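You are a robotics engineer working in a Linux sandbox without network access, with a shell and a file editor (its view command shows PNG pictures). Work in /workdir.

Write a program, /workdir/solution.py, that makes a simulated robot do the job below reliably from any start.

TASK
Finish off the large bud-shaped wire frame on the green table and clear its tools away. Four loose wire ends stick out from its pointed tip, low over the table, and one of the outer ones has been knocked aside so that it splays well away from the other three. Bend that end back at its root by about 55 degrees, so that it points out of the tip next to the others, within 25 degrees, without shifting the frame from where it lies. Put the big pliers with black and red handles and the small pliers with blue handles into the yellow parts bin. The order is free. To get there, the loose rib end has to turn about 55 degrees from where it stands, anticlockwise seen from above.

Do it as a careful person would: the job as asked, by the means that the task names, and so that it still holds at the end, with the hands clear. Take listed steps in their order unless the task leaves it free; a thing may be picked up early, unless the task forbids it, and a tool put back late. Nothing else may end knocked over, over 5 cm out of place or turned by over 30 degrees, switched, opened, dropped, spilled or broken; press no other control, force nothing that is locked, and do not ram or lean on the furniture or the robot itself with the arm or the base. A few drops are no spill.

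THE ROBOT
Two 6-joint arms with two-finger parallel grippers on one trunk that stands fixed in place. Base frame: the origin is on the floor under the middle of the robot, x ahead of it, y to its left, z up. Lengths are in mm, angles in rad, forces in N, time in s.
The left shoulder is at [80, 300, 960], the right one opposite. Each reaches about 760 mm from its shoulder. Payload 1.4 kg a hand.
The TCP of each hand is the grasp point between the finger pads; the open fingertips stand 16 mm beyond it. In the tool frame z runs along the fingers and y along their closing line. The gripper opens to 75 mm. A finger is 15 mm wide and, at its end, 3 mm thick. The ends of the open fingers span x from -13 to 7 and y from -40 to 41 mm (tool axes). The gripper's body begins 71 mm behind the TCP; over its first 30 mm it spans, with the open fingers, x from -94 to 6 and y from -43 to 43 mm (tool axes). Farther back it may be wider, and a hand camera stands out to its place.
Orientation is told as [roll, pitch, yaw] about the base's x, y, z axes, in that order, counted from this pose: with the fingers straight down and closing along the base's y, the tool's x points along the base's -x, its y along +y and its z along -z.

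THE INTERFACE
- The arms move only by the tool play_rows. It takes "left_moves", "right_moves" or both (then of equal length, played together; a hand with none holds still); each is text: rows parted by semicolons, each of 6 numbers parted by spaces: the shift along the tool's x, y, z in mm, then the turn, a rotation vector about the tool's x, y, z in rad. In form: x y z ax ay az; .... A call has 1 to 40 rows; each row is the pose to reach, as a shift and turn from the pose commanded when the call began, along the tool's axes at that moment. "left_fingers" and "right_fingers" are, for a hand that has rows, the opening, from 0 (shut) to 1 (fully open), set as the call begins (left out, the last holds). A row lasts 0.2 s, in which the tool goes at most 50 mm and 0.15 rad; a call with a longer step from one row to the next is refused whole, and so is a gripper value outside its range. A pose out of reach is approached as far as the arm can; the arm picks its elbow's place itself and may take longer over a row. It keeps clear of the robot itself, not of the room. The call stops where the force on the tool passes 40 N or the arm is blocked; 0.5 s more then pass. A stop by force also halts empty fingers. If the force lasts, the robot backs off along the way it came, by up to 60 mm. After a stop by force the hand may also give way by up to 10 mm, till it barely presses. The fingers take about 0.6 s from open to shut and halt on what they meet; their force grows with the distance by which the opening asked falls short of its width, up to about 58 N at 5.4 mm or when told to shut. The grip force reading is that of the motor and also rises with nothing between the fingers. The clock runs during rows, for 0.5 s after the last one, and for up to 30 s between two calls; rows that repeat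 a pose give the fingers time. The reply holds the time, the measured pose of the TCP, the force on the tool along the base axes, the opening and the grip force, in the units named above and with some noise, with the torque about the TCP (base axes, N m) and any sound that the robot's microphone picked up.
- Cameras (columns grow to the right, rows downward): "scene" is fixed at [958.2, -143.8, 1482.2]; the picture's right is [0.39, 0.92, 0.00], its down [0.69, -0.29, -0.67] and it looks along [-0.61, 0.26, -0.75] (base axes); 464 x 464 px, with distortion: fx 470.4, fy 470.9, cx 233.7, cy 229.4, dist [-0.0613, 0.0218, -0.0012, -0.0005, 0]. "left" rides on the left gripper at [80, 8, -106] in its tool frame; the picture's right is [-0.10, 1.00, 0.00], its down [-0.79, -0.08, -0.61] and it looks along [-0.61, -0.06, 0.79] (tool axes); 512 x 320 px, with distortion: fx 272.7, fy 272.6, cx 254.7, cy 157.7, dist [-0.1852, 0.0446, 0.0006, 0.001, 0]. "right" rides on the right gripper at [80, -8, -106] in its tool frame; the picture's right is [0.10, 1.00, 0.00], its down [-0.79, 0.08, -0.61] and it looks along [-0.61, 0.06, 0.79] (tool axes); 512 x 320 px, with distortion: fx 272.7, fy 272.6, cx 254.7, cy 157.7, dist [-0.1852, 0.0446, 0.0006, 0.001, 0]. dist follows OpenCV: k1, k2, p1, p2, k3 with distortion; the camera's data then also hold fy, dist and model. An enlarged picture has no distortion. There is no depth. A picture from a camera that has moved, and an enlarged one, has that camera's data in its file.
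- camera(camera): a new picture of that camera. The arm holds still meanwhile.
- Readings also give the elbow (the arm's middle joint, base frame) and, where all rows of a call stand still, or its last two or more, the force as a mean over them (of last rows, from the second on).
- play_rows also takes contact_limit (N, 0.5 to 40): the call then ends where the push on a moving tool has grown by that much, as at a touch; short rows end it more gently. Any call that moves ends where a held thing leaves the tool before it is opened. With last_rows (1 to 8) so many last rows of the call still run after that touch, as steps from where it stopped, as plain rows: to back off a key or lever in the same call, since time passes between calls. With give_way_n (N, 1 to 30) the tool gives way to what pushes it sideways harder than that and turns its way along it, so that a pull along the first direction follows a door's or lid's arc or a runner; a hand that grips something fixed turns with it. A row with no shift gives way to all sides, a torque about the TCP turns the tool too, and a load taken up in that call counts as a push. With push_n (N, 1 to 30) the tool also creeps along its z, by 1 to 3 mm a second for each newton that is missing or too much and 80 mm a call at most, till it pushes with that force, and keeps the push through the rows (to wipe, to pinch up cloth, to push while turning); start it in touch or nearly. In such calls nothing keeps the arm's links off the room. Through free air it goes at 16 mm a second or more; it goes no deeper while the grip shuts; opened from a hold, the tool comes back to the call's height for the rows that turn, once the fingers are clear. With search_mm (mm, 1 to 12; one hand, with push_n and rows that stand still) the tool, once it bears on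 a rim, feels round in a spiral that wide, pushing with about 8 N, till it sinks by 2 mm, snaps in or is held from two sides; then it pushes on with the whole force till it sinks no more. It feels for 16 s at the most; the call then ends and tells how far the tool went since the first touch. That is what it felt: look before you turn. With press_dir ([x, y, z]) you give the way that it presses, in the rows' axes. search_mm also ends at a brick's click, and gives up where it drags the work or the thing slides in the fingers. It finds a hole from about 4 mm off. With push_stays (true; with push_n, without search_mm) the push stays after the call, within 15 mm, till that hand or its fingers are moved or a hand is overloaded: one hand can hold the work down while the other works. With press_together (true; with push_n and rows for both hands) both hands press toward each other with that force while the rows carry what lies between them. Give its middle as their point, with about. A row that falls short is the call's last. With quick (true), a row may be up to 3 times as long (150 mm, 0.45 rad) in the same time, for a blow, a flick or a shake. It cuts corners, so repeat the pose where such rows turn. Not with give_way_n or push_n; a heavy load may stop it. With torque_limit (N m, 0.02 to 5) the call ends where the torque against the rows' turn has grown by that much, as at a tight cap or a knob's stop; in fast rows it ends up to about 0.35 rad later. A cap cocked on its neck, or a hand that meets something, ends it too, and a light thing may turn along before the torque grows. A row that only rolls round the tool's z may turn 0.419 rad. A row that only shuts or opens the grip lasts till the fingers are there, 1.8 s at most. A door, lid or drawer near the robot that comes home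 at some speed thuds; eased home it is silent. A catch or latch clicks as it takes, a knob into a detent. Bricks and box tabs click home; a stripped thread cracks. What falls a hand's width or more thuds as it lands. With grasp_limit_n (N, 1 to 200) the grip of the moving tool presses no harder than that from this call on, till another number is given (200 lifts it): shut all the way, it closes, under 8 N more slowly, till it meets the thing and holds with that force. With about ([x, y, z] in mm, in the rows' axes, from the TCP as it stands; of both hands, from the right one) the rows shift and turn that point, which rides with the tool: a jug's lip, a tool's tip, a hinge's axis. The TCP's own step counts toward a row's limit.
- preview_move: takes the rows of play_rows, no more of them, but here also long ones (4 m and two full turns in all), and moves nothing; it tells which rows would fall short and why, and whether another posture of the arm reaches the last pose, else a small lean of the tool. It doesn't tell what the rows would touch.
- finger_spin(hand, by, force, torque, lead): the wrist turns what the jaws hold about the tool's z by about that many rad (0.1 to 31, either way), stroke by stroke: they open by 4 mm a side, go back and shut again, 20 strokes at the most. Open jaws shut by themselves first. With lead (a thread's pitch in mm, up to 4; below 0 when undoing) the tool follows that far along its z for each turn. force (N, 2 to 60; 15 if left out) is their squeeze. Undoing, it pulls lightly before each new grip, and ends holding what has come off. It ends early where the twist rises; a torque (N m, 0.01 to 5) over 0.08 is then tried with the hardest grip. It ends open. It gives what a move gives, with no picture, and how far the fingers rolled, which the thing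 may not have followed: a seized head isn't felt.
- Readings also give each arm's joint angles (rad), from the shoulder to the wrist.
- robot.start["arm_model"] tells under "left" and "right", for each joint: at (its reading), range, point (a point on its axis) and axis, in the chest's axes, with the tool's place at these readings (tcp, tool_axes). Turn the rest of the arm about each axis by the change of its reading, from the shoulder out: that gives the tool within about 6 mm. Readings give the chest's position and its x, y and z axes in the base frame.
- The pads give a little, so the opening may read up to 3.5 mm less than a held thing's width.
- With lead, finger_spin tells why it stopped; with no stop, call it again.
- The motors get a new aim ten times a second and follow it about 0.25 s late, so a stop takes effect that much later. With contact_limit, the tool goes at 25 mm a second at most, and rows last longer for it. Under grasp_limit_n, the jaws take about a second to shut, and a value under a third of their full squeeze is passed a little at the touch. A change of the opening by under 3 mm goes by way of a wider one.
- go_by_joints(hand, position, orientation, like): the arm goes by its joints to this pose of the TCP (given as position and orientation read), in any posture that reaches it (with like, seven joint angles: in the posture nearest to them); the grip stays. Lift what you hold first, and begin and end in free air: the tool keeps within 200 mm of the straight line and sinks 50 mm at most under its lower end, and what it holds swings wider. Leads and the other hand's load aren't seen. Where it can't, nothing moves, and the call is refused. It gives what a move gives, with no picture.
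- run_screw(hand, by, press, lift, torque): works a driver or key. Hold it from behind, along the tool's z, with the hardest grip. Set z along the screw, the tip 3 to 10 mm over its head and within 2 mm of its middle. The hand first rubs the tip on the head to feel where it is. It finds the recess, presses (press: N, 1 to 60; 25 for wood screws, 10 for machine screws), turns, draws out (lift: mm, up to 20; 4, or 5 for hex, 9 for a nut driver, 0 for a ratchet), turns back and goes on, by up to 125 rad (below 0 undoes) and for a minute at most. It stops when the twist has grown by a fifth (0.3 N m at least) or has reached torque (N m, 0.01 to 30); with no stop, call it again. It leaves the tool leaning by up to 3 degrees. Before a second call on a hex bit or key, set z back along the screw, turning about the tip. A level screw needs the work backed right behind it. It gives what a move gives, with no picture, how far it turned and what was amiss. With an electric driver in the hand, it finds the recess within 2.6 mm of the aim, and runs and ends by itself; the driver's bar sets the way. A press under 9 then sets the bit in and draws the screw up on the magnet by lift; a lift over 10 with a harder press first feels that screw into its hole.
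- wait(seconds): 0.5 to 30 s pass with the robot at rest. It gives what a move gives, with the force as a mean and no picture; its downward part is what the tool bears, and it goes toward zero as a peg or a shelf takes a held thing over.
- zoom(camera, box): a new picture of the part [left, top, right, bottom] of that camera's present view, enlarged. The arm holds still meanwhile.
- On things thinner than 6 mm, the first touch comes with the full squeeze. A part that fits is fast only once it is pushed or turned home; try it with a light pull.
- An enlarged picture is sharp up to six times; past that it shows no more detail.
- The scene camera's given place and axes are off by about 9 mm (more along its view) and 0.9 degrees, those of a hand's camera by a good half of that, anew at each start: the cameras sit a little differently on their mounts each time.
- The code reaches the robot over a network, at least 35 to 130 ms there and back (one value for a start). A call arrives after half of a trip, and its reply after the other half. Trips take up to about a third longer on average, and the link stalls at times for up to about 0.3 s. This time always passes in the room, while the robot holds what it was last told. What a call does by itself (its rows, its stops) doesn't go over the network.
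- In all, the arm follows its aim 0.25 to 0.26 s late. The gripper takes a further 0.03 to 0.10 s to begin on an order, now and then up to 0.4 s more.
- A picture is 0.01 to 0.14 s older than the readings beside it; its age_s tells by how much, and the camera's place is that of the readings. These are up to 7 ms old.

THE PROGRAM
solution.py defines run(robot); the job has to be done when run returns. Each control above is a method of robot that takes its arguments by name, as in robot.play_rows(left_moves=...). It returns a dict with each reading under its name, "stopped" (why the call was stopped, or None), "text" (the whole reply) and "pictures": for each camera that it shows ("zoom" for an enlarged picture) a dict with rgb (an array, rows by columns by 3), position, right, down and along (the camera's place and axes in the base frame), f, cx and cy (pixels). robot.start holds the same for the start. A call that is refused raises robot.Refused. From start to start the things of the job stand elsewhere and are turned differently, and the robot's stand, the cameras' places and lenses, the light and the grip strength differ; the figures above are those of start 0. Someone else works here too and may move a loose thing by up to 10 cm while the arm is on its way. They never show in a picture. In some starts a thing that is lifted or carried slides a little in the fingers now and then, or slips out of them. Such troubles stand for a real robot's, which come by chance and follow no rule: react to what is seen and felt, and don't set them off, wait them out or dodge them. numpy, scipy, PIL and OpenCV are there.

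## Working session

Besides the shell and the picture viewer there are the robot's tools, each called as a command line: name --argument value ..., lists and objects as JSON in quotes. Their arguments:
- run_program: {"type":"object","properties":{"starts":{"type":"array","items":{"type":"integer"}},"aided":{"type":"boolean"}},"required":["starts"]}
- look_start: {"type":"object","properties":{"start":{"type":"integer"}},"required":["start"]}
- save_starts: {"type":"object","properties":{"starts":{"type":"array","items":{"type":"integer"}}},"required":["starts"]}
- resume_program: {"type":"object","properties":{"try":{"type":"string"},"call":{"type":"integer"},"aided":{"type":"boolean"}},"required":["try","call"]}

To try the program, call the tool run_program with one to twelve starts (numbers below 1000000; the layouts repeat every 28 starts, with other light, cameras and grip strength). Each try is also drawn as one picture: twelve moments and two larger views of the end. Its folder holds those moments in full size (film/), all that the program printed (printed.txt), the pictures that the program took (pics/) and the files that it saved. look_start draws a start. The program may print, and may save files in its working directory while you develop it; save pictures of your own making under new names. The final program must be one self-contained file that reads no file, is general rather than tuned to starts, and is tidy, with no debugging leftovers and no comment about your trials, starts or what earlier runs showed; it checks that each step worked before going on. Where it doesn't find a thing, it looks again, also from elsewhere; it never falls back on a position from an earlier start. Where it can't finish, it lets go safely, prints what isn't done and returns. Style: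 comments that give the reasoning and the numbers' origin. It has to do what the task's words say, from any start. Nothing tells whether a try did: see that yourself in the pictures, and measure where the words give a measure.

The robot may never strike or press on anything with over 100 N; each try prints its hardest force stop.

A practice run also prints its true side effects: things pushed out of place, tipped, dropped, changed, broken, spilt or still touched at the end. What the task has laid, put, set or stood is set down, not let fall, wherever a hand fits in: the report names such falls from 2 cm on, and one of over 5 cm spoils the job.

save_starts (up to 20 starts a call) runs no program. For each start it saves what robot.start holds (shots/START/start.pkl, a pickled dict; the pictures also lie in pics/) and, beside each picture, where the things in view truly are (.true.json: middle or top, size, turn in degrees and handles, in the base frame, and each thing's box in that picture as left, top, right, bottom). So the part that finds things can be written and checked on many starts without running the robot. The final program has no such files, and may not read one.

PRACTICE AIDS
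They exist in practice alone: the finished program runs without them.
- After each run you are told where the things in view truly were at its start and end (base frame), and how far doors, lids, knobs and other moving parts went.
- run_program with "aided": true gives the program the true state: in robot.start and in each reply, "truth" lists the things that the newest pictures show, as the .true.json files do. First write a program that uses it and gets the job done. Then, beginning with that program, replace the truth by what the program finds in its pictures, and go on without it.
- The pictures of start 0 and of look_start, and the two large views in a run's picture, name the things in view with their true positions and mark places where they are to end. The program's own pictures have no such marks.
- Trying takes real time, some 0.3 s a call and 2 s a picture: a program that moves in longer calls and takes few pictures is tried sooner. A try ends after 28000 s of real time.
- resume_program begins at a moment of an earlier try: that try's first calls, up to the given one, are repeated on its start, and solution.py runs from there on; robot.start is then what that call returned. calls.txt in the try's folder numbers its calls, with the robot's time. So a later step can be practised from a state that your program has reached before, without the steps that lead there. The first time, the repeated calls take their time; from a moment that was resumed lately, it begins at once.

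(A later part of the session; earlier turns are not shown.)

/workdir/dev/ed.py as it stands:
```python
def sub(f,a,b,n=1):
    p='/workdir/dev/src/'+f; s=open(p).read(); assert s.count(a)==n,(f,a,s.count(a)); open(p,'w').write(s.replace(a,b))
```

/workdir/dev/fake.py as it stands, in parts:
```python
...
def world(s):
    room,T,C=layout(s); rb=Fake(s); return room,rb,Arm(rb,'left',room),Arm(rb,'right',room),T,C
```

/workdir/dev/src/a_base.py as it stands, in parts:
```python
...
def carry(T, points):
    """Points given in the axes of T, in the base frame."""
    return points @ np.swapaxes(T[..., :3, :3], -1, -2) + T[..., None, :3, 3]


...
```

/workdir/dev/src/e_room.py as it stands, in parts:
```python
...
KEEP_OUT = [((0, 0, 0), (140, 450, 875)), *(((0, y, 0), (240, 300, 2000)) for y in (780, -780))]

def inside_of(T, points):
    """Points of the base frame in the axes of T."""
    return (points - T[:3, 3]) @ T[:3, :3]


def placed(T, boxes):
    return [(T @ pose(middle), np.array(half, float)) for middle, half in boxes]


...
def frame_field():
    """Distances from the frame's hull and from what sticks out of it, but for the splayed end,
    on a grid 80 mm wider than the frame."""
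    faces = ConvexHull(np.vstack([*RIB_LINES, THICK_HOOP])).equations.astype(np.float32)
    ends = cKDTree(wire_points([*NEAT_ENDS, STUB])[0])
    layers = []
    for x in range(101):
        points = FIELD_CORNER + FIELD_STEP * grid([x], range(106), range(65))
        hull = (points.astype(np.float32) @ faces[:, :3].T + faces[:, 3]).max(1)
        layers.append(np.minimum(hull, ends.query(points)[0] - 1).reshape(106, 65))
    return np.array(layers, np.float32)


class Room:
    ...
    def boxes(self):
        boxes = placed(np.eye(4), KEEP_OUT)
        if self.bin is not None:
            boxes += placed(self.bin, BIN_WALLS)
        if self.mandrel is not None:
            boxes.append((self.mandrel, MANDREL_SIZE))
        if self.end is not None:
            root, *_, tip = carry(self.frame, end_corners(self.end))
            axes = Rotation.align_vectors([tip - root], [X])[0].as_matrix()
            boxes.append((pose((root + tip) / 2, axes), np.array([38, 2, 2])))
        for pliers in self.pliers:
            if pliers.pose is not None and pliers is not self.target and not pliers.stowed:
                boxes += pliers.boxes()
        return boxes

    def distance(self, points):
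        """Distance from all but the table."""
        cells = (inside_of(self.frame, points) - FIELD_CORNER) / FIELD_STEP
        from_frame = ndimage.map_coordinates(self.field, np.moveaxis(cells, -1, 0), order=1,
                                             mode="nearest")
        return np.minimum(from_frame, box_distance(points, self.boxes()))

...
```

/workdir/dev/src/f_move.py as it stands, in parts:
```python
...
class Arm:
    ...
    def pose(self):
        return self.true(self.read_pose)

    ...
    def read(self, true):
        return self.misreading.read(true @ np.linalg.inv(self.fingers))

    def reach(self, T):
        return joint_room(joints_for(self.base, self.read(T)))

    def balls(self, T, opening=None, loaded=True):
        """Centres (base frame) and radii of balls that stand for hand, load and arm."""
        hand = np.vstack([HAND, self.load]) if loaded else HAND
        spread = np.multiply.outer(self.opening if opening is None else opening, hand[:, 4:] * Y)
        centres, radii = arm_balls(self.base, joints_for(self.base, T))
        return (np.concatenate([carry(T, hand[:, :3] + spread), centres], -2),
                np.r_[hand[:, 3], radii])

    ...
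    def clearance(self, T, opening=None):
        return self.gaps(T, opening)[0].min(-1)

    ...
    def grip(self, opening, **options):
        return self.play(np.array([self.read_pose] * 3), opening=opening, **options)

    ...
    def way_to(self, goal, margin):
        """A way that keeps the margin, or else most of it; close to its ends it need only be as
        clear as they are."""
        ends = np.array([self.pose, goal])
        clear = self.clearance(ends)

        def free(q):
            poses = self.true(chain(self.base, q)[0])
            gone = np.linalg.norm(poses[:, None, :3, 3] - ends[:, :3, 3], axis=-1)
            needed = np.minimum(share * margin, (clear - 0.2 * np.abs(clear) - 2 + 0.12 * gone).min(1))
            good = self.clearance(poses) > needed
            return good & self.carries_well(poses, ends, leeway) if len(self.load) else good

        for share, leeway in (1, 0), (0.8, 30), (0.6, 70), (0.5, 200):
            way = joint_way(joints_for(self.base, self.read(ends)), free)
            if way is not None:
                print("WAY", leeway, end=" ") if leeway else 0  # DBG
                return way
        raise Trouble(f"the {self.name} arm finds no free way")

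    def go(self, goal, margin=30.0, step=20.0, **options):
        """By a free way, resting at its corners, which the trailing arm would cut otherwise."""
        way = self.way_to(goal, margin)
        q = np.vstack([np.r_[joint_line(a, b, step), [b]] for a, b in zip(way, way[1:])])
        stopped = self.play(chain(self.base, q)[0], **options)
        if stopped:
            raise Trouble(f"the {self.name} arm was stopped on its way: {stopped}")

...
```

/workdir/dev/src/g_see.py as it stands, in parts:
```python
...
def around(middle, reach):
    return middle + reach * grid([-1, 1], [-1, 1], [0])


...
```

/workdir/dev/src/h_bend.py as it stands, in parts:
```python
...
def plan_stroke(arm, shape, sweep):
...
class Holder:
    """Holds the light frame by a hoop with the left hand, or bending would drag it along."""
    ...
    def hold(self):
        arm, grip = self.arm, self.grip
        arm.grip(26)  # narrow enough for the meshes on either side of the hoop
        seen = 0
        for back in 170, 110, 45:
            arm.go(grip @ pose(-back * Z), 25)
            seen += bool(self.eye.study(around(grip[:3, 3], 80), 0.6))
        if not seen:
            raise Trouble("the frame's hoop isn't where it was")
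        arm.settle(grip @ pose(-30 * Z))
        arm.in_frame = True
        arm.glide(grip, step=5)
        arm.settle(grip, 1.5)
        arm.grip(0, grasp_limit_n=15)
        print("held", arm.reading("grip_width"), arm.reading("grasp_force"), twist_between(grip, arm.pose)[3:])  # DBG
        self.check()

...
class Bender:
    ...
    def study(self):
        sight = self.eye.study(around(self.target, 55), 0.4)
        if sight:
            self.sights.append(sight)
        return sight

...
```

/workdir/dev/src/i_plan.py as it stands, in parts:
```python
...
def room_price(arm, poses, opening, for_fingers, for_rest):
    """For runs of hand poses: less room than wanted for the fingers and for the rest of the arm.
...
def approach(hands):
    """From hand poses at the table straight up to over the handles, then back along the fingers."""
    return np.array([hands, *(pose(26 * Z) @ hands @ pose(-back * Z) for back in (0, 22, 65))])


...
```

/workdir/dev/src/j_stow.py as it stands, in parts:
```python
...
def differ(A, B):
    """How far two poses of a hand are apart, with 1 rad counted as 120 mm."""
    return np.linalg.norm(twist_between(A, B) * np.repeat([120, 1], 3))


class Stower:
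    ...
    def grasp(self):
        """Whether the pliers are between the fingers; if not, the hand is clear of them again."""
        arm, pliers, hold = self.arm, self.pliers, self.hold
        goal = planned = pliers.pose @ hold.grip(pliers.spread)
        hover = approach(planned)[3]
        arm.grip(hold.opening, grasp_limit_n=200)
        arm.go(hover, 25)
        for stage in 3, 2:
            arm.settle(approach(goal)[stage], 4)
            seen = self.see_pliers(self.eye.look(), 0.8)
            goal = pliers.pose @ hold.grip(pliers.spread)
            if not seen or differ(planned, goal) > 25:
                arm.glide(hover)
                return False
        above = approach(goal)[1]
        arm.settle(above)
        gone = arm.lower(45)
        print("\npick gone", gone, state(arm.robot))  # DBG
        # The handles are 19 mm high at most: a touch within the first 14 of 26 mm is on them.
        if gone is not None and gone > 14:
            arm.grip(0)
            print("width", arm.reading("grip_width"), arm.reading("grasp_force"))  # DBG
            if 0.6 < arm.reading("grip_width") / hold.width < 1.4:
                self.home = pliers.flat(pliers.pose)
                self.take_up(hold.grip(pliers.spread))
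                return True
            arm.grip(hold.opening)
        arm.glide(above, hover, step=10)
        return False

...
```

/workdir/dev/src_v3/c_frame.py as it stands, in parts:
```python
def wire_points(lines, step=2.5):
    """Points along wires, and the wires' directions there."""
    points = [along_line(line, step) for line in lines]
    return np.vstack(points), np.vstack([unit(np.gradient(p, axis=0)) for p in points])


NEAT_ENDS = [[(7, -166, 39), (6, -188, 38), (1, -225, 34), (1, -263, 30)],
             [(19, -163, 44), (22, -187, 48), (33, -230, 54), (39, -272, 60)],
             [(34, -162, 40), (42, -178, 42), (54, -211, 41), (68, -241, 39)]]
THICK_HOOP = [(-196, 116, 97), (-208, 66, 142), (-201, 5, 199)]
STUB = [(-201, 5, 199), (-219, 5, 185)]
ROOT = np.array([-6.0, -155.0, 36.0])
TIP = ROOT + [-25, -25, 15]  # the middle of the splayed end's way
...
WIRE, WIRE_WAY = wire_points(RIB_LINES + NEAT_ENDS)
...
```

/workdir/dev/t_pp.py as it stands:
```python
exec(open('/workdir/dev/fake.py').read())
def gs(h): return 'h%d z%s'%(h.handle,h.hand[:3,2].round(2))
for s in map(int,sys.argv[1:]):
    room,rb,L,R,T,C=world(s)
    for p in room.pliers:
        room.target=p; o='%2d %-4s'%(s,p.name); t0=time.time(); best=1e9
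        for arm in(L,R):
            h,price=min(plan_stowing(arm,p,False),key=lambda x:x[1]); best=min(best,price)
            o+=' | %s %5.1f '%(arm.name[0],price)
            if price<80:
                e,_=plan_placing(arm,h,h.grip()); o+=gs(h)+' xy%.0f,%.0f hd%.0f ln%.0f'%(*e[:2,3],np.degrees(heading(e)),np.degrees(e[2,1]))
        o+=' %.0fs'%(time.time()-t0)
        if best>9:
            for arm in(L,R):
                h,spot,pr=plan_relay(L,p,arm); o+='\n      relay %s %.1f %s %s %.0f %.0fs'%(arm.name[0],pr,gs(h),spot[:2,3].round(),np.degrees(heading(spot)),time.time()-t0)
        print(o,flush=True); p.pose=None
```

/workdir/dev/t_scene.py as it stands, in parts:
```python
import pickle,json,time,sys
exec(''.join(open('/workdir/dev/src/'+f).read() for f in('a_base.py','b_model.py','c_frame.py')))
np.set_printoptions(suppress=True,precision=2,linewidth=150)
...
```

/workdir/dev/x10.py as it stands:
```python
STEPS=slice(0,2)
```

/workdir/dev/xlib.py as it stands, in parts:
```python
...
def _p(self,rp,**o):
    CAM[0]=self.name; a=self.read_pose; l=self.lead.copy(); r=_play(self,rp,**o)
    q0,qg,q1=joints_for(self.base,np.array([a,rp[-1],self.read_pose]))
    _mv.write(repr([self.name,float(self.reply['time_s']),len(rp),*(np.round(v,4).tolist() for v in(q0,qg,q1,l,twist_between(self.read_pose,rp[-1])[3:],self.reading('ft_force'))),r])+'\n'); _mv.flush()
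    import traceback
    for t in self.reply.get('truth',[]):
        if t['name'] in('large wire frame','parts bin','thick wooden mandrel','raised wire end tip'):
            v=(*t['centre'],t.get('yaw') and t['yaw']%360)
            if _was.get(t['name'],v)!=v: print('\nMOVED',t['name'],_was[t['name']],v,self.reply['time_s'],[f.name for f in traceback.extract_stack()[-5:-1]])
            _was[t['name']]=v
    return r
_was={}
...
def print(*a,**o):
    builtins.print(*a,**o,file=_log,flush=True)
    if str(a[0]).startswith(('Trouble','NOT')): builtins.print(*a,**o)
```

```bash
cd /workdir/dev; cat fake.py; python3 - <<'E'
from ed import sub
sub('b_model.py','''STUB = [(-201, 5, 199), (-219, 5, 185)]
''','''OTHER_ENDS = [[(-201, 5, 199), (-219, 5, 185)], [(-132, 46, 241), (-81, 80, 272)],
              [(-113, 135, 143), (-113, 192, 153)], [(64, 5, 265), (88, 7, 272), (86, 3, 282)],
              [(120, 20, 236), (174, 37, 234), (150, 29, 247)]]
''')
sub('e_room.py','''wire_points([*NEAT_ENDS, STUB])''','''wire_points(NEAT_ENDS + OTHER_ENDS)''')
sub('e_room.py','''

def inside_of(T, points):''','''# The table well to the left of the frame holds other wire work, which is too fine to be mapped.
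OTHER_WORK = [((145, 725, 0), (300, 300, 180))]


def inside_of(T, points):''')
sub('e_room.py','''        boxes = placed(np.eye(4), KEEP_OUT)
''','''        boxes = placed(np.eye(4), KEEP_OUT) + placed(self.frame, OTHER_WORK)
''')
sub('f_move.py','''(1, 0), (0.8, 30), (0.6, 70), (0.5, 200):''','''(1, 0), (1, 50), (0.8, 100), (0.6, 200):''')
E
cat > t_bb.py <<'E'
exec(open('/workdir/dev/fake.py').read())
for s in map(int,sys.argv[1:]):
    room,rb,L,R,T,C=world(s)
    for p in room.pliers: p.pose=None
    room.end=None; o='%2d'%s; t0=time.time()
    class E: arm=L; 
    E.room=room
    g=Holder(E).grip
    back=np.array([g@pose(-b*Z) for b in (0,45,110,170)])
    cen,rad=L.balls(back,26); gp=(room.distance(cen)-rad)[:,rad>5].min(1)
    o+=' hold reach %.2f gaps %s |'%(L.reach(back).min(),gp.round())
    for a,sw in (0,57),(0,30),(0,21),(27,30),(35,22):
        o+=' %d+%d: %5.1f'%(a,sw,plan_stroke(R,np.radians([a,0,0]),np.radians(sw))[1])
    print(o,'%.0fs'%(time.time()-t0),flush=True)
E
(OMP_NUM_THREADS=1 timeout 560 python3 t_bb.py $(seq 0 13) > /tmp/b1.txt 2>&1 &) ; OMP_NUM_THREADS=1 timeout 560 python3 t_bb.py $(seq 14 27) > /tmp/b2.txt 2>&1; sleep 5; cat /tmp/b1.txt /tmp/b2.txt
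```

```text
exec(open('/workdir/dev/load.py').read())
class Fake:
    def __init__(s,start):
        s.start=pickle.load(open(f'/workdir/shots/{start}/start.pkl','rb')); s.cmd={h:rd(s.start,h) for h in('left','right')}; s.w={'left':75,'right':75}; s.rows=0; s.calls=0
    def play_rows(s,**kw):
        s.calls+=1
        for h in s.cmd:
            if h+'_moves' in kw:
                R=np.array([r.split() for r in kw[h+'_moves'].split(';')],float); s.rows+=len(R)
                d=np.diff(np.vstack([0*R[:1],R]),axis=0); assert np.linalg.norm(d[:,:3],axis=1).max()<50 and np.linalg.norm(d[:,3:],axis=1).max()<0.15,(d.round(2))
                s.cmd[h]=s.cmd[h]@pose(R[-1,:3],rot(R[-1,3:]))
            if h+'_fingers' in kw: s.w[h]=75*kw[h+'_fingers']
        r={'stopped':None}
        for h in s.cmd:
            r[h+'_position']=s.cmd[h][:3,3]; r[h+'_orientation']=Rotation.from_matrix(s.cmd[h][:3,:3]*[-1,1,-1]).as_euler('xyz'); r[h+'_grip_width']=s.w[h]; r[h+'_grasp_force']=0
        return r
def state(r): return ''
def world(s):
    room,T,C=layout(s); rb=Fake(s); return room,rb,Arm(rb,'left',room),Arm(rb,'right',room),T,C
 0 hold reach 0.68 gaps [ 49.  92. 129. 123.] | 0+57:  20.9 0+30:  10.3 0+21:   8.9 27+30:   3.2 35+22:   0.6 19s
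 1 hold reach 0.87 gaps [ 49.  92. 133. 130.] | 0+57:   8.4 0+30:   3.5 0+21:   2.7 27+30:   2.6 35+22:   2.4 16s
 2 hold reach 0.78 gaps [ 49.  92. 128.  94.] | 0+57:  11.1 0+30:   5.3 0+21:   4.2 27+30:   1.1 35+22:   0.9 16s
 3 hold reach 0.72 gaps [ 49.  92. 132. 118.] | 0+57:  23.7 0+30:  12.6 0+21:  12.2 27+30:   5.1 35+22:   1.3 18s
 4 hold reach 0.62 gaps [ 49.  92. 110.  65.] | 0+57:  18.1 0+30:   7.6 0+21:   6.2 27+30:   0.5 35+22:   0.1 20s
 5 hold reach 0.70 gaps [ 49.  92. 129. 115.] | 0+57:  21.2 0+30:  11.2 0+21:   9.9 27+30:   3.4 35+22:   0.8 18s
 6 hold reach 0.90 gaps [ 49.  92. 134. 130.] | 0+57:  50.0 0+30:  24.4 0+21:  19.7 27+30:  10.8 35+22:   8.5 14s
 7 hold reach 0.87 gaps [ 49.  92. 130. 107.] | 0+57:  11.6 0+30:   5.1 0+21:   4.6 27+30:   2.9 35+22:   2.7 15s
 8 hold reach 0.45 gaps [ 49.  92. 111.  73.] | 0+57:  14.7 0+30:   4.9 0+21:   4.0 27+30:   0.2 35+22:   0.1 24s
 9 hold reach 0.22 gaps [ 49.  66.  25. -14.] | 0+57:  40.0 0+30:  16.8 0+21:  11.3 27+30:  21.2 35+22:  19.5 18s
10 hold reach 0.71 gaps [ 49.  92. 130. 116.] | 0+57:  22.8 0+30:  11.6 0+21:  10.7 27+30:   4.0 35+22:   1.1 20s
11 hold reach 0.66 gaps [49. 92. 90. 54.] | 0+57:  34.6 0+30:  17.6 0+21:  13.5 27+30:   7.0 35+22:   4.6 15s
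12 hold reach 0.69 gaps [ 49.  92. 129. 124.] | 0+57:   8.0 0+30:   3.3 0+21:   2.4 27+30:   0.5 35+22:   0.3 20s
13 hold reach 0.38 gaps [ 49.  92.  94. 100.] | 0+57:  14.7 0+30:   4.9 0+21:   4.0 27+30:   0.2 35+22:   0.1 29s
14 hold reach 0.70 gaps [ 49.  92. 130. 126.] | 0+57:  21.5 0+30:  11.4 0+21:   9.1 27+30:   3.9 35+22:   1.2 19s
15 hold reach 0.86 gaps [ 49.  92. 132. 130.] | 0+57:  45.9 0+30:  24.9 0+21:  19.6 27+30:   8.3 35+22:   6.2 15s
16 hold reach 0.48 gaps [49. 92. 95. 89.] | 0+57:  14.7 0+30:   4.9 0+21:   4.0 27+30:   0.2 35+22:   0.1 21s
17 hold reach 0.77 gaps [ 49.  92. 132. 128.] | 0+57:  29.1 0+30:  17.7 0+21:  13.1 27+30:   5.7 35+22:   2.8 18s
18 hold reach 0.71 gaps [ 49.  92. 131. 117.] | 0+57:  23.9 0+30:  11.8 0+21:  10.8 27+30:   4.8 35+22:   1.1 20s
19 hold reach 0.61 gaps [ 49.  92. 128.  88.] | 0+57:  17.6 0+30:   7.4 0+21:   5.8 27+30:   0.5 35+22:   0.1 21s
20 hold reach 0.61 gaps [ 49.  92. 121. 119.] | 0+57:  61.5 0+30:  18.8 0+21:  12.6 27+30:  17.9 35+22:   8.7 20s
21 hold reach 0.44 gaps [49. 92. 92. 53.] | 0+57:  14.8 0+30:   4.9 0+21:   4.0 27+30:   0.2 35+22:   0.1 24s
22 hold reach 0.59 gaps [49. 92. 94. 49.] | 0+57:  23.0 0+30:  11.0 0+21:   9.4 27+30:   1.5 35+22:   0.1 20s
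23 hold reach 0.66 gaps [ 49.  92. 108.  63.] | 0+57:  14.6 0+30:   5.0 0+21:   3.8 27+30:   0.3 35+22:   0.2 21s
24 hold reach 0.89 gaps [ 49.  92. 139. 131.] | 0+57:  47.7 0+30:  26.2 0+21:  21.4 27+30:   9.9 35+22:   7.4 13s
25 hold reach 0.47 gaps [49. 92. 98. 99.] | 0+57:  14.6 0+30:   4.9 0+21:   3.9 27+30:   0.2 35+22:   0.1 27s
26 hold reach 0.83 gaps [ 49.  92. 132. 130.] | 0+57:  37.6 0+30:  20.7 0+21:  16.9 27+30:   6.8 35+22:   4.7 16s
27 hold reach 0.55 gaps [ 49.  92. 103.  59.] | 0+57:  16.0 0+30:   5.3 0+21:   4.4 27+30:   0.2 35+22:   0.1 22sTraceback (most recent call last):
  File "<stdin>", line 2, in <module>
  File "/workdir/dev/ed.py", line 2, in sub
    p='/workdir/dev/src/'+f; s=open(p).read(); assert s.count(a)==n,(f,a,s.count(a)); open(p,'w').write(s.replace(a,b))
                                                      ^^^^^^^^^^^^^
AssertionError: ('b_model.py', 'STUB = [(-201, 5, 199), (-219, 5, 185)]\n', 0)
```

```bash
cd /workdir/dev; grep -n "STUB" src/*.py; tail -3 src/b_model.py | cut -c1-100; head -30 src/c_frame.py | cut -c1-80 | head -12
```

```text
src/c_frame.py:13:STUB = [(-201, 5, 199), (-219, 5, 185)]
src/e_room.py:44:    ends = cKDTree(wire_points([*NEAT_ENDS, STUB])[0])
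118,11,241; 27,-150,273 52,-148,269 65,-144,266 86,-133,263 100,-123,256; 134,-65,246 135,-47,246
133,-33,248 130,-22,250 122,-9,252 110,4,250
"""


def wire_points(lines, step=2.5):
    """Points along wires, and the wires' directions there."""
    points = [along_line(line, step) for line in lines]
    return np.vstack(points), np.vstack([unit(np.gradient(p, axis=0)) for p in p


NEAT_ENDS = [[(7, -166, 39), (6, -188, 38), (1, -225, 34), (1, -263, 30)],
             [(19, -163, 44), (22, -187, 48), (33, -230, 54), (39, -272, 60)],
             [(34, -162, 40), (42, -178, 42), (54, -211, 41), (68, -241, 39)]]
THICK_HOOP = [(-196, 116, 97), (-208, 66, 142), (-201, 5, 199)]
```

```bash
cd /workdir/dev; python3 - <<'E'
from ed import sub
sub('c_frame.py','''STUB = [(-201, 5, 199), (-219, 5, 185)]
''','''OTHER_ENDS = [[(-201, 5, 199), (-219, 5, 185)], [(-132, 46, 241), (-81, 80, 272)],
              [(-113, 135, 143), (-113, 192, 153)], [(64, 5, 265), (88, 7, 272), (86, 3, 282)],
              [(120, 20, 236), (174, 37, 234), (150, 29, 247)]]
''')
sub('e_room.py','''wire_points([*NEAT_ENDS, STUB])''','''wire_points(NEAT_ENDS + OTHER_ENDS)''')
sub('e_room.py','''

def inside_of(T, points):''','''# The table well to the left of the frame holds other wire work, which is too fine to be mapped.
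OTHER_WORK = [((145, 725, 0), (300, 300, 180))]


def inside_of(T, points):''')
sub('e_room.py','''        boxes = placed(np.eye(4), KEEP_OUT)
''','''        boxes = placed(np.eye(4), KEEP_OUT) + placed(self.frame, OTHER_WORK)
''')
sub('f_move.py','''(1, 0), (0.8, 30), (0.6, 70), (0.5, 200):''','''(1, 0), (1, 50), (0.8, 100), (0.6, 200):''')
sub('h_bend.py','''        for back in 170, 110, 45:
            arm.go(grip @ pose(-back * Z), 25)
            seen += bool(self.eye.study(around(grip[:3, 3], 80), 0.6))
''','''        for stand in grip @ pose(np.outer([170, 110, 45], -Z)):
            if arm.clearance(stand) > 10:
                arm.go(stand, 25)
                seen += bool(self.eye.study(around(grip[:3, 3], 80), 0.6))
''')
sub('../xlib.py','''    for t in self.reply.get('truth',[]):
''','''    for t in self.reply.get('truth',[]):
        if 'end' in t['name'] and 'loose' not in t['name'] and 'upright' not in t['name'] and t['name'] not in _was:
            _was[t['name']]=(*t['centre'],None); open('ends.txt','a').write('%s %s %s\\n'%(t['name'],t['pivot'],t['centre']))
''')
E
cat > t_h.py <<'E'
exec(open('/workdir/dev/fake.py').read())
for s in (9,13,8,21):
    room,rb,L,R,T,C=world(s)
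    class E: arm=L; 
    E.room=room
    g=Holder(E).grip
    back=np.array([g@pose(-b*Z) for b in (0,45,110,170)])
    gaps,rad=L.gaps(back,26); print(s,C,gaps.min(1),gaps.argmin(1),len(rad),rad[gaps.argmin(1)])
E
python3 t_h.py
(OMP_NUM_THREADS=1 timeout 540 python3 t_pp.py $(seq 0 13) > /tmp/b1.txt 2>&1 &) ; OMP_NUM_THREADS=1 timeout 540 python3 t_pp.py $(seq 14 27) > /tmp/b2.txt 2>&1; sleep 20; cat /tmp/b1.txt /tmp/b2.txt | cut -c1-150
```

```text
9 [656. 246.] [-17.26  26.06  24.7  -13.76] [  0   0 162 162] 170 [ 1.  1. 40. 40.]
13 [578.  84.] [-17.26  26.06  88.64 100.11] [  0   0   0 153] 170 [ 1.  1.  1. 17.]
8 [606. 111.] [-17.26  26.06  88.64  73.15] [  0   0   0 153] 170 [ 1.  1.  1. 17.]
21 [606. 131.] [-17.26  26.06  88.64  53.16] [  0   0   0 153] 170 [ 1.  1.  1. 17.]
 0 big  | l   0.2 h-1 z[ 0.14  0.   -0.99] xy-26,4 hd90 ln4 | r 1041.4  11s
 0 blue | l   0.8 h1 z[-0.29  0.   -0.96] xy-25,-7 hd-89 ln-6 | r 1061.4  7s
 1 big  | l  97.8  | r   4.6 h-1 z[-0.51  0.   -0.86] xy17,4 hd-91 ln2 12s
 1 blue | l  99.3  | r 1061.4  5s
      relay l 96.5 h1 z[-0.03  0.   -1.  ] [475. 373.] 85 13s
      relay r 8.9 h1 z[-0.23  0.   -0.97] [394. 118.] -93 23s
 2 big  | l  14.7 h-1 z[ 0.1  0.  -1. ] xy27,5 hd-95 ln11 | r 1061.4  10s
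      relay l 6.4 h-1 z[ 0.27 -0.   -0.96] [418. 241.] 65 23s
      relay r 10.3 h-1 z[ 0.29  0.   -0.96] [376. 160.] -90 32s
 2 blue | l  13.8 h1 z[-0.18  0.   -0.98] xy30,-12 hd94 ln-19 | r 1061.4  8s
      relay l 6.0 h-1 z[-0.05  0.   -1.  ] [458. 397.] 83 18s
      relay r 25.4 h-1 z[-0.54  0.   -0.84] [401. 101.] -154 29s
 3 big  | l   0.8 h-1 z[ 0.34  0.   -0.94] xy-27,4 hd91 ln4 | r   0.1 h1 z[-0.06  0.   -1.  ] xy23,4 hd92 ln-2 18s
 3 blue | l   6.2 h-1 z[ 0.28  0.   -0.96] xy-26,-7 hd92 ln6 | r 1061.4  10s
 4 big  | l   0.0 h-1 z[ 0.  0. -1.] xy-24,4 hd90 ln3 | r  10.4 h-1 z[-0.34  0.   -0.94] xy-14,2 hd81 ln2 16s
 4 blue | l   0.0 h-1 z[-0.  0. -1.] xy-19,-0 hd89 ln2 | r 1061.4  11s
 5 big  | l   0.7 h-1 z[ 0.31  0.   -0.95] xy-29,4 hd92 ln5 | r   2.7 h-1 z[-0.44  0.   -0.9 ] xy26,2 hd-83 ln2 15s
 5 blue | l   4.8 h-1 z[ 0.15  0.   -0.99] xy-26,-7 hd91 ln8 | r 1061.4  8s
 6 big  | l   1.0 h-1 z[ 0.37  0.   -0.93] xy-27,4 hd91 ln4 | r   3.9 h-1 z[-0.25  0.   -0.97] xy28,1 hd-80 ln2 15s
 6 blue | l   0.8 h-1 z[ 0.33  0.   -0.94] xy-27,-6 hd92 ln7 | r 1061.4  7s
 7 big  | l   2.3 h-1 z[ 0.55  0.   -0.84] xy-25,4 hd90 ln2 | r   8.0 h-1 z[-0.46  0.   -0.89] xy26,2 hd-82 ln2 15s
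 7 blue | l   0.1 h-1 z[ 0.12  0.   -0.99] xy-25,-6 hd91 ln6 | r 1061.4  11s
 8 big  | l   0.6 h-1 z[ 0.3   0.   -0.95] xy-25,4 hd90 ln2 | r   2.7 h-1 z[-0.16  0.   -0.99] xy-25,3 hd90 ln2 21s
 8 blue | l   3.5 h-1 z[-0.41  0.   -0.91] xy22,-4 hd-92 ln2 | r 1061.4  9s
 9 big  | l   4.0 h-1 z[-0.09  0.   -1.  ] xy-27,5 hd86 ln12 | r 1061.4  11s
 9 blue | l   0.1 h-1 z[-0.07  0.   -1.  ] xy-26,10 hd90 ln7 | r 1061.4  9s
10 big  | l   8.3 h-1 z[ 0.56  0.   -0.83] xy-26,4 hd90 ln3 | r   2.4 h-1 z[-0.36  0.   -0.93] xy27,2 hd-82 ln2 19s
10 blue | l   9.2 h1 z[-0.47  0.   -0.88] xy-30,-10 hd-99 ln-10 | r 1061.4  6s
      relay l 0.8 h-1 z[-0.01  0.   -1.  ] [467. 268.] -73 16s
      relay r 3.1 h1 z[-0.48  0.   -0.88] [389. 100.] 91 25s
11 big  | l   1.7 h-1 z[ 0.36  0.   -0.93] xy-26,4 hd90 ln3 | r 1061.4  12s
11 blue | l   0.3 h1 z[ 0.2   0.   -0.98] xy22,6 hd89 ln-2 | r 1061.4  14s
12 big  | l  43.6 h-1 z[ 0.07  0.   -1.  ] xy28,9 hd-97 ln14 | r   2.6 h-1 z[-0.33  0.   -0.94] xy22,3 hd-91 ln2 17s
12 blue | l  99.0  | r 1061.4  3s
      relay l 9.0 h1 z[ 0.01 -0.   -1.  ] [419. 374.] -55 11s
      relay r 2.6 h-1 z[-0.24  0.   -0.97] [369. 134.] -104 18s
13 big  | l   0.5 h-1 z[ 0.25  0.   -0.97] xy-23,4 hd90 ln2 | r   3.5 h-1 z[-0.21  0.   -0.98] xy-24,3 hd90 ln2 11s
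13 blue | l   0.5 h1 z[-0.26  0.   -0.96] xy-23,-7 hd-94 ln-2 | r 1061.4  5s
14 big  | l   2.8 h1 z[-0.34  0.   -0.94] xy-19,3 hd-88 ln-4 | r   4.1 h1 z[-0.13  0.   -0.99] xy22,5 hd93 ln-2 17s
14 blue | l   0.7 h1 z[-0.3   0.   -0.95] xy-24,-7 hd-88 ln-7 | r 1061.4  7s
15 big  | l   0.7 h-1 z[ 0.32  0.   -0.95] xy-31,4 hd92 ln7 | r   3.5 h-1 z[-0.45  0.   -0.89] xy26,3 hd-83 ln2 15s
15 blue | l   5.7 h1 z[-0.4   0.   -0.92] xy-24,-8 hd-86 ln-11 | r 1061.4  7s
16 big  | l   2.5 h1 z[-0.32  0.   -0.95] xy-26,3 hd-89 ln-2 | r   1.4 h1 z[-0.18  0.   -0.98] xy22,5 hd93 ln-2 17s
16 blue | l   0.1 h-1 z[ 0.09  0.   -1.  ] xy-24,-6 hd91 ln5 | r 1061.4  11s
17 big  | l   0.6 h-1 z[ 0.3   0.   -0.95] xy-28,4 hd91 ln5 | r   3.5 h-1 z[-0.45  0.   -0.89] xy26,3 hd-83 ln2 14s
17 blue | l   0.6 h-1 z[ 0.28  0.   -0.96] xy-27,-6 hd92 ln6 | r 1061.4  10s
18 big  | l   0.9 h-1 z[ 0.31  0.   -0.95] xy-28,4 hd91 ln5 | r   2.6 h-1 z[-0.37  0.   -0.93] xy27,2 hd-82 ln2 17s
18 blue | l   9.7 h1 z[-0.47  0.   -0.88] xy-30,-10 hd-91 ln-13 | r 1061.4  7s
      relay l 0.8 h-1 z[-0.01  0.   -1.  ] [401. 335.] -85 16s
      relay r 1.3 h1 z[ 0.04 -0.   -1.  ] [395.  90.] 90 28s
19 big  | l   2.0 h1 z[-0.03  0.   -1.  ] xy28,4 hd89 ln-2 | r   5.7 h1 z[ 0.01  0.   -1.  ] xy22,6 hd97 ln-2 15s
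19 blue | l   0.0 h-1 z[ 0.02  0.   -1.  ] xy-23,-5 hd90 ln5 | r 1061.4  9s
20 big  | l  93.7  | r   0.0 h1 z[ 0.01  0.   -1.  ] xy24,4 hd90 ln-2 11s
20 blue | l   8.2 h1 z[ 0.36  0.   -0.93] xy31,-7 hd85 ln-13 | r 1061.4  6s
21 big  | l   0.0 h-1 z[ 0.06  0.   -1.  ] xy-26,4 hd90 ln3 | r  16.7 h-1 z[-0.38  0.   -0.92] xy-15,1 hd81 ln5 17s
21 blue | l   0.8 h-1 z[-0.26  0.   -0.96] xy24,-7 hd-86 ln3 | r 1061.4  9s
22 big  | l   1.4 h-1 z[ 0.44  0.   -0.9 ] xy-23,4 hd90 ln2 | r 1038.7  12s
22 blue | l   0.5 h1 z[-0.25  0.   -0.97] xy-23,-7 hd-94 ln-2 | r 1061.4  10s
23 big  | l   0.0 h-1 z[ 0.02  0.   -1.  ] xy-24,4 hd90 ln2 | r   8.9 h-1 z[-0.4   0.   -0.92] xy34,2 hd-78 ln6 18s
23 blue | l   0.0 h-1 z[-0.  0. -1.] xy-24,-3 hd90 ln5 | r 1061.4  9s
24 big  | l   1.8 h-1 z[ 0.49  0.   -0.87] xy-32,5 hd93 ln6 | r  62.2 h-1 z[-0.55  0.   -0.84] xy28,4 hd-85 ln2 15s
24 blue | l  16.1 h1 z[-0.49  0.   -0.87] xy-30,-15 hd-101 ln-12 | r 1061.4  7s
      relay l 2.3 h-1 z[-0.2   0.   -0.98] [436. 340.] 89 15s
      relay r 4.1 h-1 z[-0.17  0.   -0.99] [434.  89.] -98 25s
25 big  | l   0.1 h-1 z[ 0.09  0.   -1.  ] xy-22,4 hd90 ln2 | r   4.5 h-1 z[-0.32  0.   -0.95] xy27,2 hd-81 ln2 20s
25 blue | l   0.8 h-1 z[-0.34  0.   -0.94] xy21,-6 hd-89 ln2 | r 1061.4  7s
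26 big  | l   1.3 h-1 z[ 0.41  0.   -0.91] xy-27,4 hd91 ln4 | r   4.3 h-1 z[-0.38  0.   -0.93] xy26,2 hd-82 ln2 13s
26 blue | l  16.5 h-1 z[-0.56  0.   -0.83] xy30,-10 hd-85 ln2 | r 1061.4  6s
      relay l 2.5 h-1 z[-0.09  0.   -1.  ] [466. 399.] -60 14s
      relay r 34.7 h-1 z[-0.55  0.   -0.84] [417.  80.] -133 24s
27 big  | l  12.3 h-1 z[ 0.46  0.   -0.89] xy-26,4 hd90 ln3 | r  12.9 h-1 z[-0.46  0.   -0.89] xy32,3 hd-77 ln4 15s
      relay l 0.9 h-1 z[ 0.27 -0.   -0.96] [350. 256.] -91 26s
      relay r 30.6 h-1 z[ 0.42 -0.   -0.91] [311. 145.] -77 32s
27 blue | l   4.5 h-1 z[-0.14  0.   -0.99] xy-25,-3 hd89 ln7 | r 1061.4  5s
```

```bash
cd /workdir/dev; python3 - <<'E'
from ed import sub
sub('j_stow.py','''        arm.go(hover, 25)
        for stage in 3, 2:
''','''        price = room_price(arm, approach(planned[None]), hold.opening, 24, 28)[0]
        arm.go(hover, 25)
        self.eye.study(carry(self.room.frame, WIRE), 0.5)
        for stage in 3, 2:
''')
sub('j_stow.py','''            if not seen or differ(planned, goal) > 25:
''','''            tighter = room_price(arm, approach(goal[None]), hold.opening, 24, 28)[0] > price + 8
            print("tight %.1f" % price, tighter, end=" ")  # DBG
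            if not seen or tighter or differ(planned, goal) > 25:
''')
E
echo 'STEPS=slice(0,3)' > x10.py; ./build.sh "xlib.py x10.py"
```

```text
2176 ../solution.py
```

run_program --starts '[52,48,34,38,55]' --aided true

```text
start 52: the program ran to its end; ended at 602 s after 314 calls; force stops 0; side effects: none; picture: runs/034_start52/film.png
truly, at the start (base frame, mm): combination pliers middle [459.0, 153.0, 728.0], turned -106.0 degrees; scrap tray top [456.0, -190.0, 724.0], turned -180.0 degrees; small blue pliers middle [400.0, 420.0, 727.0], turned -151.0 degrees; parts bin middle [456.0, -190.0, 782.0], turned -180.0 degrees; pliers handle middle [421.0, 403.0, 726.0], turned to 6.0 degrees (shut 0.0, open 32.0); thick wooden mandrel middle [546.0, 430.0, 780.0], turned -180.0 degrees; pliers handle middle [487.0, 159.0, 728.0], turned to 1.0 degrees (shut 0.0, open 32.0); upright wire end tip middle [589.0, 529.0, 876.0], turned to -0.0 degrees (shut 0.0, open 178.0); upright wire end middle middle [591.0, 530.0, 849.0], turned to -0.0 degrees (shut 0.0, open 178.0); small started wire frame middle [676.0, 550.0, 770.0], turned 180.0 degrees; upright wire end middle middle [656.0, 635.0, 854.0], turned to 0.0 degrees (shut 0.0, open 178.0); large wire frame middle [742.0, 34.0, 870.0], turned -180.0 degrees; red lamp cord middle [148.0, -599.0, 1093.0]
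truly, at the end (base frame, mm): loose rib end middle [733.0, -129.0, 757.0], turned to 2.1 degrees (shut 0.0, open 178.0); combination pliers middle [478.0, -198.0, 732.0], turned -90.0 degrees; scrap tray top [456.0, -192.0, 724.0], turned 180.0 degrees; small blue pliers middle [472.0, -202.0, 747.0], turned -87.0 degrees; thick wooden mandrel middle [546.0, 430.0, 780.0], turned -180.0 degrees; red lamp cord middle [148.0, -599.0, 1093.0]; parts bin middle [456.0, -192.0, 782.0], turned 180.0 degrees; pliers handle middle [490.0, -190.0, 740.0], turned to 0.0 degrees (shut 0.0, open 32.0); pliers handle middle [503.0, -184.0, 732.0], turned to 0.2 degrees (shut 0.0, open 32.0); upright wire end middle middle [656.0, 635.0, 854.0], turned to 0.0 degrees (shut 0.0, open 178.0); small started wire frame middle [676.0, 550.0, 770.0], turned 180.0 degrees
truly, parts that move: pliers handle turns from 0 (shut) to 32 (open) degrees: 6 at the start, 6 to 6 on the way, 6 at the end; pliers handle turns from 0 (shut) to 32 (open) degrees: 1 at the start, 1 to 1 on the way, 1 at the end; upright wire end tip turns from 0 (shut) to 178 (open) degrees: -0 at the start, -0 to -0 on the way, -0 at the end; upright wire end middle turns from 0 (shut) to 178 (open) degrees: -0 at the start, -0 to -0 on the way, -0 at the end; upright wire end middle turns from 0 (shut) to 178 (open) degrees: 0 at the start, 0 to 0 on the way, 0 at the end; straight wire end tip turns from 0 (shut) to 178 (open) degrees: -0 at the start, -0 to -0 on the way, -0 at the end; straight wire end middle turns from 0 (shut) to 178 (open) degrees: -0 at the start, -0 to -0 on the way, -0 at the end; upright wire end middle turns from 0 (shut) to 178 (open) degrees: -0 at the start, -0 to -0 on the way,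 0 at the end

start 48: the program ran to its end; ended at 666 s after 354 calls; force stops 1, the hardest at 40 N; side effects: none; picture: runs/034_start48/film.png
truly, at the start (base frame, mm): combination pliers middle [311.0, 52.0, 728.0], turned 94.0 degrees; scrap tray top [408.0, -221.0, 724.0], turned -89.0 degrees; small blue pliers middle [369.0, 375.0, 727.0], turned 12.0 degrees; parts bin middle [408.0, -221.0, 782.0], turned -89.0 degrees; pliers handle middle [355.0, 397.0, 726.0], turned to 6.0 degrees (shut 0.0, open 32.0); thick wooden mandrel middle [460.0, 460.0, 780.0], turned -180.0 degrees; upright wire end middle middle [505.0, 560.0, 849.0], turned to -0.0 degrees (shut 0.0, open 178.0); upright wire end middle [506.0, 560.0, 827.0], turned to -0.0 degrees (shut 0.0, open 178.0); upright wire end tip middle [611.0, 493.0, 879.0], turned to -0.0 degrees (shut 0.0, open 178.0); pliers handle middle [286.0, 36.0, 727.0], turned to 0.9 degrees (shut 0.0, open 32.0); loose rib end tip middle [692.0, -187.0, 777.0], turned to -0.0 degrees (shut 0.0, open 178.0); large wire frame middle [656.0, 64.0, 870.0], turned -180.0 degrees; small started wire frame middle [590.0, 580.0, 770.0], turned 180.0 degrees; upright wire end middle middle [675.0, 600.0, 852.0], turned to 0.0 degrees (shut 0.0, open 178.0); upright wire end tip middle [677.0, 601.0, 882.0], turned to -0.0 degrees (shut 0.0, open 178.0)
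truly, at the end (base frame, mm): loose rib end middle [651.0, -94.0, 758.0], turned to 11.7 degrees (shut 0.0, open 178.0); combination pliers middle [408.0, -210.0, 732.0], turned 8.0 degrees; scrap tray top [408.0, -221.0, 724.0], turned -89.0 degrees; small blue pliers middle [409.0, -271.0, 733.0], turned 0.0 degrees; thick wooden mandrel middle [460.0, 460.0, 780.0], turned -180.0 degrees; pliers handle middle [400.0, -245.0, 741.0], turned to 8.0 degrees (shut 0.0, open 32.0); parts bin middle [408.0, -221.0, 782.0], turned -89.0 degrees; red lamp cord middle [98.0, -599.0, 1093.0]; pliers handle middle [392.0, -181.0, 732.0], turned to 4.8 degrees (shut 0.0, open 32.0); small started wire frame middle [590.0, 580.0, 770.0], turned 180.0 degrees
truly, parts that move: pliers handle turns from 0 (shut) to 32 (open) degrees: 6 at the start, 6 to 6 on the way, 6 at the end; upright wire end middle turns from 0 (shut) to 178 (open) degrees: -0 at the start, -0 to -0 on the way, -0 at the end; upright wire end turns from 0 (shut) to 178 (open) degrees: -0 at the start, -0 to -0 on the way, -0 at the end; upright wire end tip turns from 0 (shut) to 178 (open) degrees: -0 at the start, -0 to -0 on the way, -0 at the end; pliers handle turns from 0 (shut) to 32 (open) degrees: 0.9 at the start, 0.9 to 0.9 on the way, 0.9 at the end; loose rib end tip turns from 0 (shut) to 178 (open) degrees: -0 at the start, -1.9 to -0 on the way, -1.9 at the end; upright wire end middle turns from 0 (shut) to 178 (open) degrees: 0 at the start, 0 to 0 on the way, 0 at the end; upright wire end tip turns from 0 (shut) to 178 (open) degrees: -0 at the start, -0 to -0 on the way, -0 at the end

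start 34: the program ran to its end; ended at 512 s after 295 calls; force stops 0; side effects: none; picture: runs/034_start34/film.png
truly, at the start (base frame, mm): combination pliers middle [385.0, 107.0, 728.0], turned -99.0 degrees; scrap tray top [458.0, -140.0, 724.0], turned -180.0 degrees; small blue pliers middle [389.0, 392.0, 727.0], turned 52.0 degrees; parts bin middle [458.0, -140.0, 782.0], turned -180.0 degrees; pliers handle middle [412.0, 117.0, 728.0], turned to 1.0 degrees (shut 0.0, open 32.0); red lamp cord middle [148.0, -549.0, 1093.0]; pliers handle middle [363.0, 400.0, 726.0], turned to 6.0 degrees (shut 0.0, open 32.0)
truly, at the end (base frame, mm): loose rib end middle [734.0, -77.0, 757.0], turned to 4.8 degrees (shut 0.0, open 178.0); combination pliers middle [470.0, -149.0, 732.0], turned -82.0 degrees; scrap tray top [458.0, -142.0, 724.0], turned -180.0 degrees; small blue pliers middle [486.0, -143.0, 741.0], turned -90.0 degrees; red lamp cord middle [148.0, -549.0, 1093.0]; thick wooden mandrel middle [548.0, 480.0, 780.0], turned -180.0 degrees; parts bin middle [458.0, -142.0, 782.0], turned -180.0 degrees; pliers handle middle [504.0, -132.0, 750.0], turned to 0.8 degrees (shut 0.0, open 32.0); pliers handle middle [502.0, -133.0, 732.0], turned to 8.1 degrees (shut 0.0, open 32.0); small started wire frame middle [678.0, 600.0, 770.0], turned 180.0 degrees
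truly, parts that move: pliers handle turns from 0 (shut) to 32 (open) degrees: 1 at the start, 1 to 1.3 on the way, 1.3 at the end; pliers handle turns from 0 (shut) to 32 (open) degrees: 6 at the start, 6 to 6 on the way, 6 at the end; raised wire end turns from 0 (shut) to 178 (open) degrees: -0 at the start, -0 to -0 on the way, -0 at the end; loose rib end tip turns from 0 (shut) to 178 (open) degrees: -0 at the start, -0 to -0 on the way, -0 at the end; raised wire end middle turns from 0 (shut) to 178 (open) degrees: 0 at the start, 0 to 0.1 on the way, 0.1 at the end; loose rib end middle turns from 0 (shut) to 178 (open) degrees: -0 at the start, -0 to -0 on the way, -0 at the end; raised wire end tip turns from 0 (shut) to 178 (open) degrees: -0 at the start, -0 to -0 on the way, -0 at the end; loose rib end tip turns from 0 (shut) to 178 (open) degrees: -0 at the start, -0 to -0 on the way, -0 at the end

start 38: the program ran to its end; ended at 546 s after 267 calls; force stops 0; side effects: none; picture: runs/034_start38/film.png
truly, at the start (base frame, mm): combination pliers middle [400.0, 96.0, 728.0], turned -112.0 degrees; scrap tray top [397.0, -190.0, 724.0], turned -180.0 degrees; small blue pliers middle [479.0, 296.0, 727.0], turned 170.0 degrees; parts bin middle [397.0, -190.0, 782.0], turned -180.0 degrees; pliers handle middle [485.0, 270.0, 726.0], turned to 6.0 degrees (shut 0.0, open 32.0); thick wooden mandrel middle [487.0, 430.0, 780.0], turned -180.0 degrees; pliers handle middle [429.0, 99.0, 728.0], turned to 1.0 degrees (shut 0.0, open 32.0); upright wire end middle middle [532.0, 530.0, 849.0], turned to -0.0 degrees (shut 0.0, open 178.0); upright wire end middle [533.0, 530.0, 827.0], turned to -0.0 degrees (shut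 0.0, open 178.0); upright wire end tip middle [638.0, 463.0, 879.0], turned to -0.0 degrees (shut 0.0, open 178.0); small started wire frame middle [617.0, 550.0, 770.0], turned 180.0 degrees; large wire frame middle [682.0, 34.0, 870.0], turned -180.0 degrees; upright wire end middle middle [702.0, 570.0, 852.0], turned to 0.0 degrees (shut 0.0, open 178.0); upright wire end tip middle [704.0, 571.0, 882.0], turned to -0.0 degrees (shut 0.0, open 178.0); red lamp cord middle [148.0, -599.0, 1093.0]
truly, at the end (base frame, mm): loose rib end middle [674.0, -128.0, 757.0], turned to 4.0 degrees (shut 0.0, open 178.0); combination pliers middle [364.0, -200.0, 732.0], turned 95.0 degrees; scrap tray top [395.0, -195.0, 724.0], turned -179.0 degrees; small blue pliers middle [436.0, -203.0, 731.0], turned 84.0 degrees; thick wooden mandrel middle [487.0, 430.0, 780.0], turned -180.0 degrees; red lamp cord middle [148.0, -599.0, 1093.0]; parts bin middle [395.0, -195.0, 782.0], turned -179.0 degrees; pliers handle middle [341.0, -216.0, 732.0], turned to -0.0 degrees (shut 0.0, open 32.0); pliers handle middle [415.0, -212.0, 730.0], turned to 0.0 degrees (shut 0.0, open 32.0); small started wire frame middle [617.0, 550.0, 770.0], turned 180.0 degrees
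truly, parts that move: pliers handle turns from 0 (shut) to 32 (open) degrees: 6 at the start, 6 to 6 on the way, 6 at the end; pliers handle turns from 0 (shut) to 32 (open) degrees: 1 at the start, 1 to 1 on the way, 1 at the end; upright wire end middle turns from 0 (shut) to 178 (open) degrees: -0 at the start, -0 to -0 on the way, -0 at the end; upright wire end turns from 0 (shut) to 178 (open) degrees: -0 at the start, -0 to -0 on the way, -0 at the end; upright wire end tip turns from 0 (shut) to 178 (open) degrees: -0 at the start, -0 to -0 on the way, -0 at the end; upright wire end middle turns from 0 (shut) to 178 (open) degrees: 0 at the start, 0 to 0 on the way, 0 at the end; upright wire end tip turns from 0 (shut) to 178 (open) degrees: -0 at the start, -0 to -0 on the way, -0 at the end; straight wire end tip turns from 0 (shut) to 178 (open) degrees: -0 at the start, -0 to -0 on the way, -0 at the end

start 55: the program ran to its end; ended at 789 s after 375 calls; force stops 0; side effects: none; picture: runs/034_start55/film.png
truly, at the start (base frame, mm): combination pliers middle [355.0, 196.0, 728.0], turned -112.0 degrees; scrap tray top [352.0, -90.0, 724.0], turned -180.0 degrees; small blue pliers middle [373.0, 463.0, 727.0], turned -3.0 degrees; pliers handle middle [384.0, 199.0, 728.0], turned to 1.0 degrees (shut 0.0, open 32.0); parts bin middle [352.0, -90.0, 782.0], turned -180.0 degrees; pliers handle middle [365.0, 489.0, 726.0], turned to 6.0 degrees (shut 0.0, open 32.0); thick wooden mandrel middle [442.0, 530.0, 780.0], turned -180.0 degrees; large wire frame middle [638.0, 134.0, 870.0], turned -180.0 degrees; upright wire end middle [592.0, 566.0, 828.0], turned to -0.0 degrees (shut 0.0, open 178.0); small started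 wire frame middle [572.0, 650.0, 770.0], turned 180.0 degrees; red lamp cord middle [98.0, -499.0, 1093.0]
truly, at the end (base frame, mm): loose rib end middle [627.0, -29.0, 757.0], turned to 4.8 degrees (shut 0.0, open 178.0); combination pliers middle [372.0, -96.0, 732.0], turned -92.0 degrees; scrap tray top [352.0, -90.0, 724.0], turned 180.0 degrees; small blue pliers middle [363.0, -91.0, 744.0], turned -85.0 degrees; thick wooden mandrel middle [442.0, 530.0, 780.0], turned -180.0 degrees; parts bin middle [352.0, -90.0, 782.0], turned 180.0 degrees; red lamp cord middle [98.0, -499.0, 1093.0]; pliers handle middle [397.0, -83.0, 732.0], turned to 0.0 degrees (shut 0.0, open 32.0); pliers handle middle [381.0, -79.0, 737.0], turned to 0.3 degrees (shut 0.0, open 32.0); large wire frame middle [638.0, 134.0, 870.0], turned 180.0 degrees; small started wire frame middle [572.0, 650.0, 770.0], turned 180.0 degrees; loose rib end tip middle [639.0, -110.0, 752.0], turned to -0.1 degrees (shut 0.0, open 178.0); loose rib end tip middle [608.0, -78.0, 761.0], turned to -1.8 degrees (shut 0.0, open 178.0); loose rib end tip middle [673.0, -118.0, 777.0], turned to -0.1 degrees (shut 0.0, open 178.0); loose rib end middle middle [641.0, -73.0, 756.0], turned to -0.1 degrees (shut 0.0, open 178.0); loose rib end middle middle [619.0, -50.0, 759.0], turned to -0.8 degrees (shut 0.0, open 178.0)
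truly, parts that move: pliers handle turns from 0 (shut) to 32 (open) degrees: 1 at the start, 1 to 1 on the way, 1 at the end; pliers handle turns from 0 (shut) to 32 (open) degrees: 6 at the start, 6 to 6 on the way, 6 at the end; upright wire end turns from 0 (shut) to 178 (open) degrees: -0 at the start, -0 to -0 on the way, -0 at the end; loose rib end tip turns from 0 (shut) to 178 (open) degrees: -0 at the start, -0 to -0 on the way, -0 at the end; loose rib end tip turns from 0 (shut) to 178 (open) degrees: -0 at the start, -0 to -0 on the way, -0 at the end; loose rib end tip turns from 0 (shut) to 178 (open) degrees: -0 at the start, -0.1 to -0 on the way, -0.1 at the end; loose rib end middle turns from 0 (shut) to 178 (open) degrees: -0 at the start, -0 to -0 on the way, -0 at the end; loose rib end middle turns from 0 (shut) to 178 (open) degrees: -0 at the start, -0 to -0 on the way, -0 at the end
Trouble: the left hand was stopped: stopped in row 7 (left hand): the held thing left the tool; the commanded pose is now the measured one.
Trouble: the left arm was stopped on its way: stopped in row 1 (left hand): the held thing left the tool; the commanded pose is now the measured one.
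```

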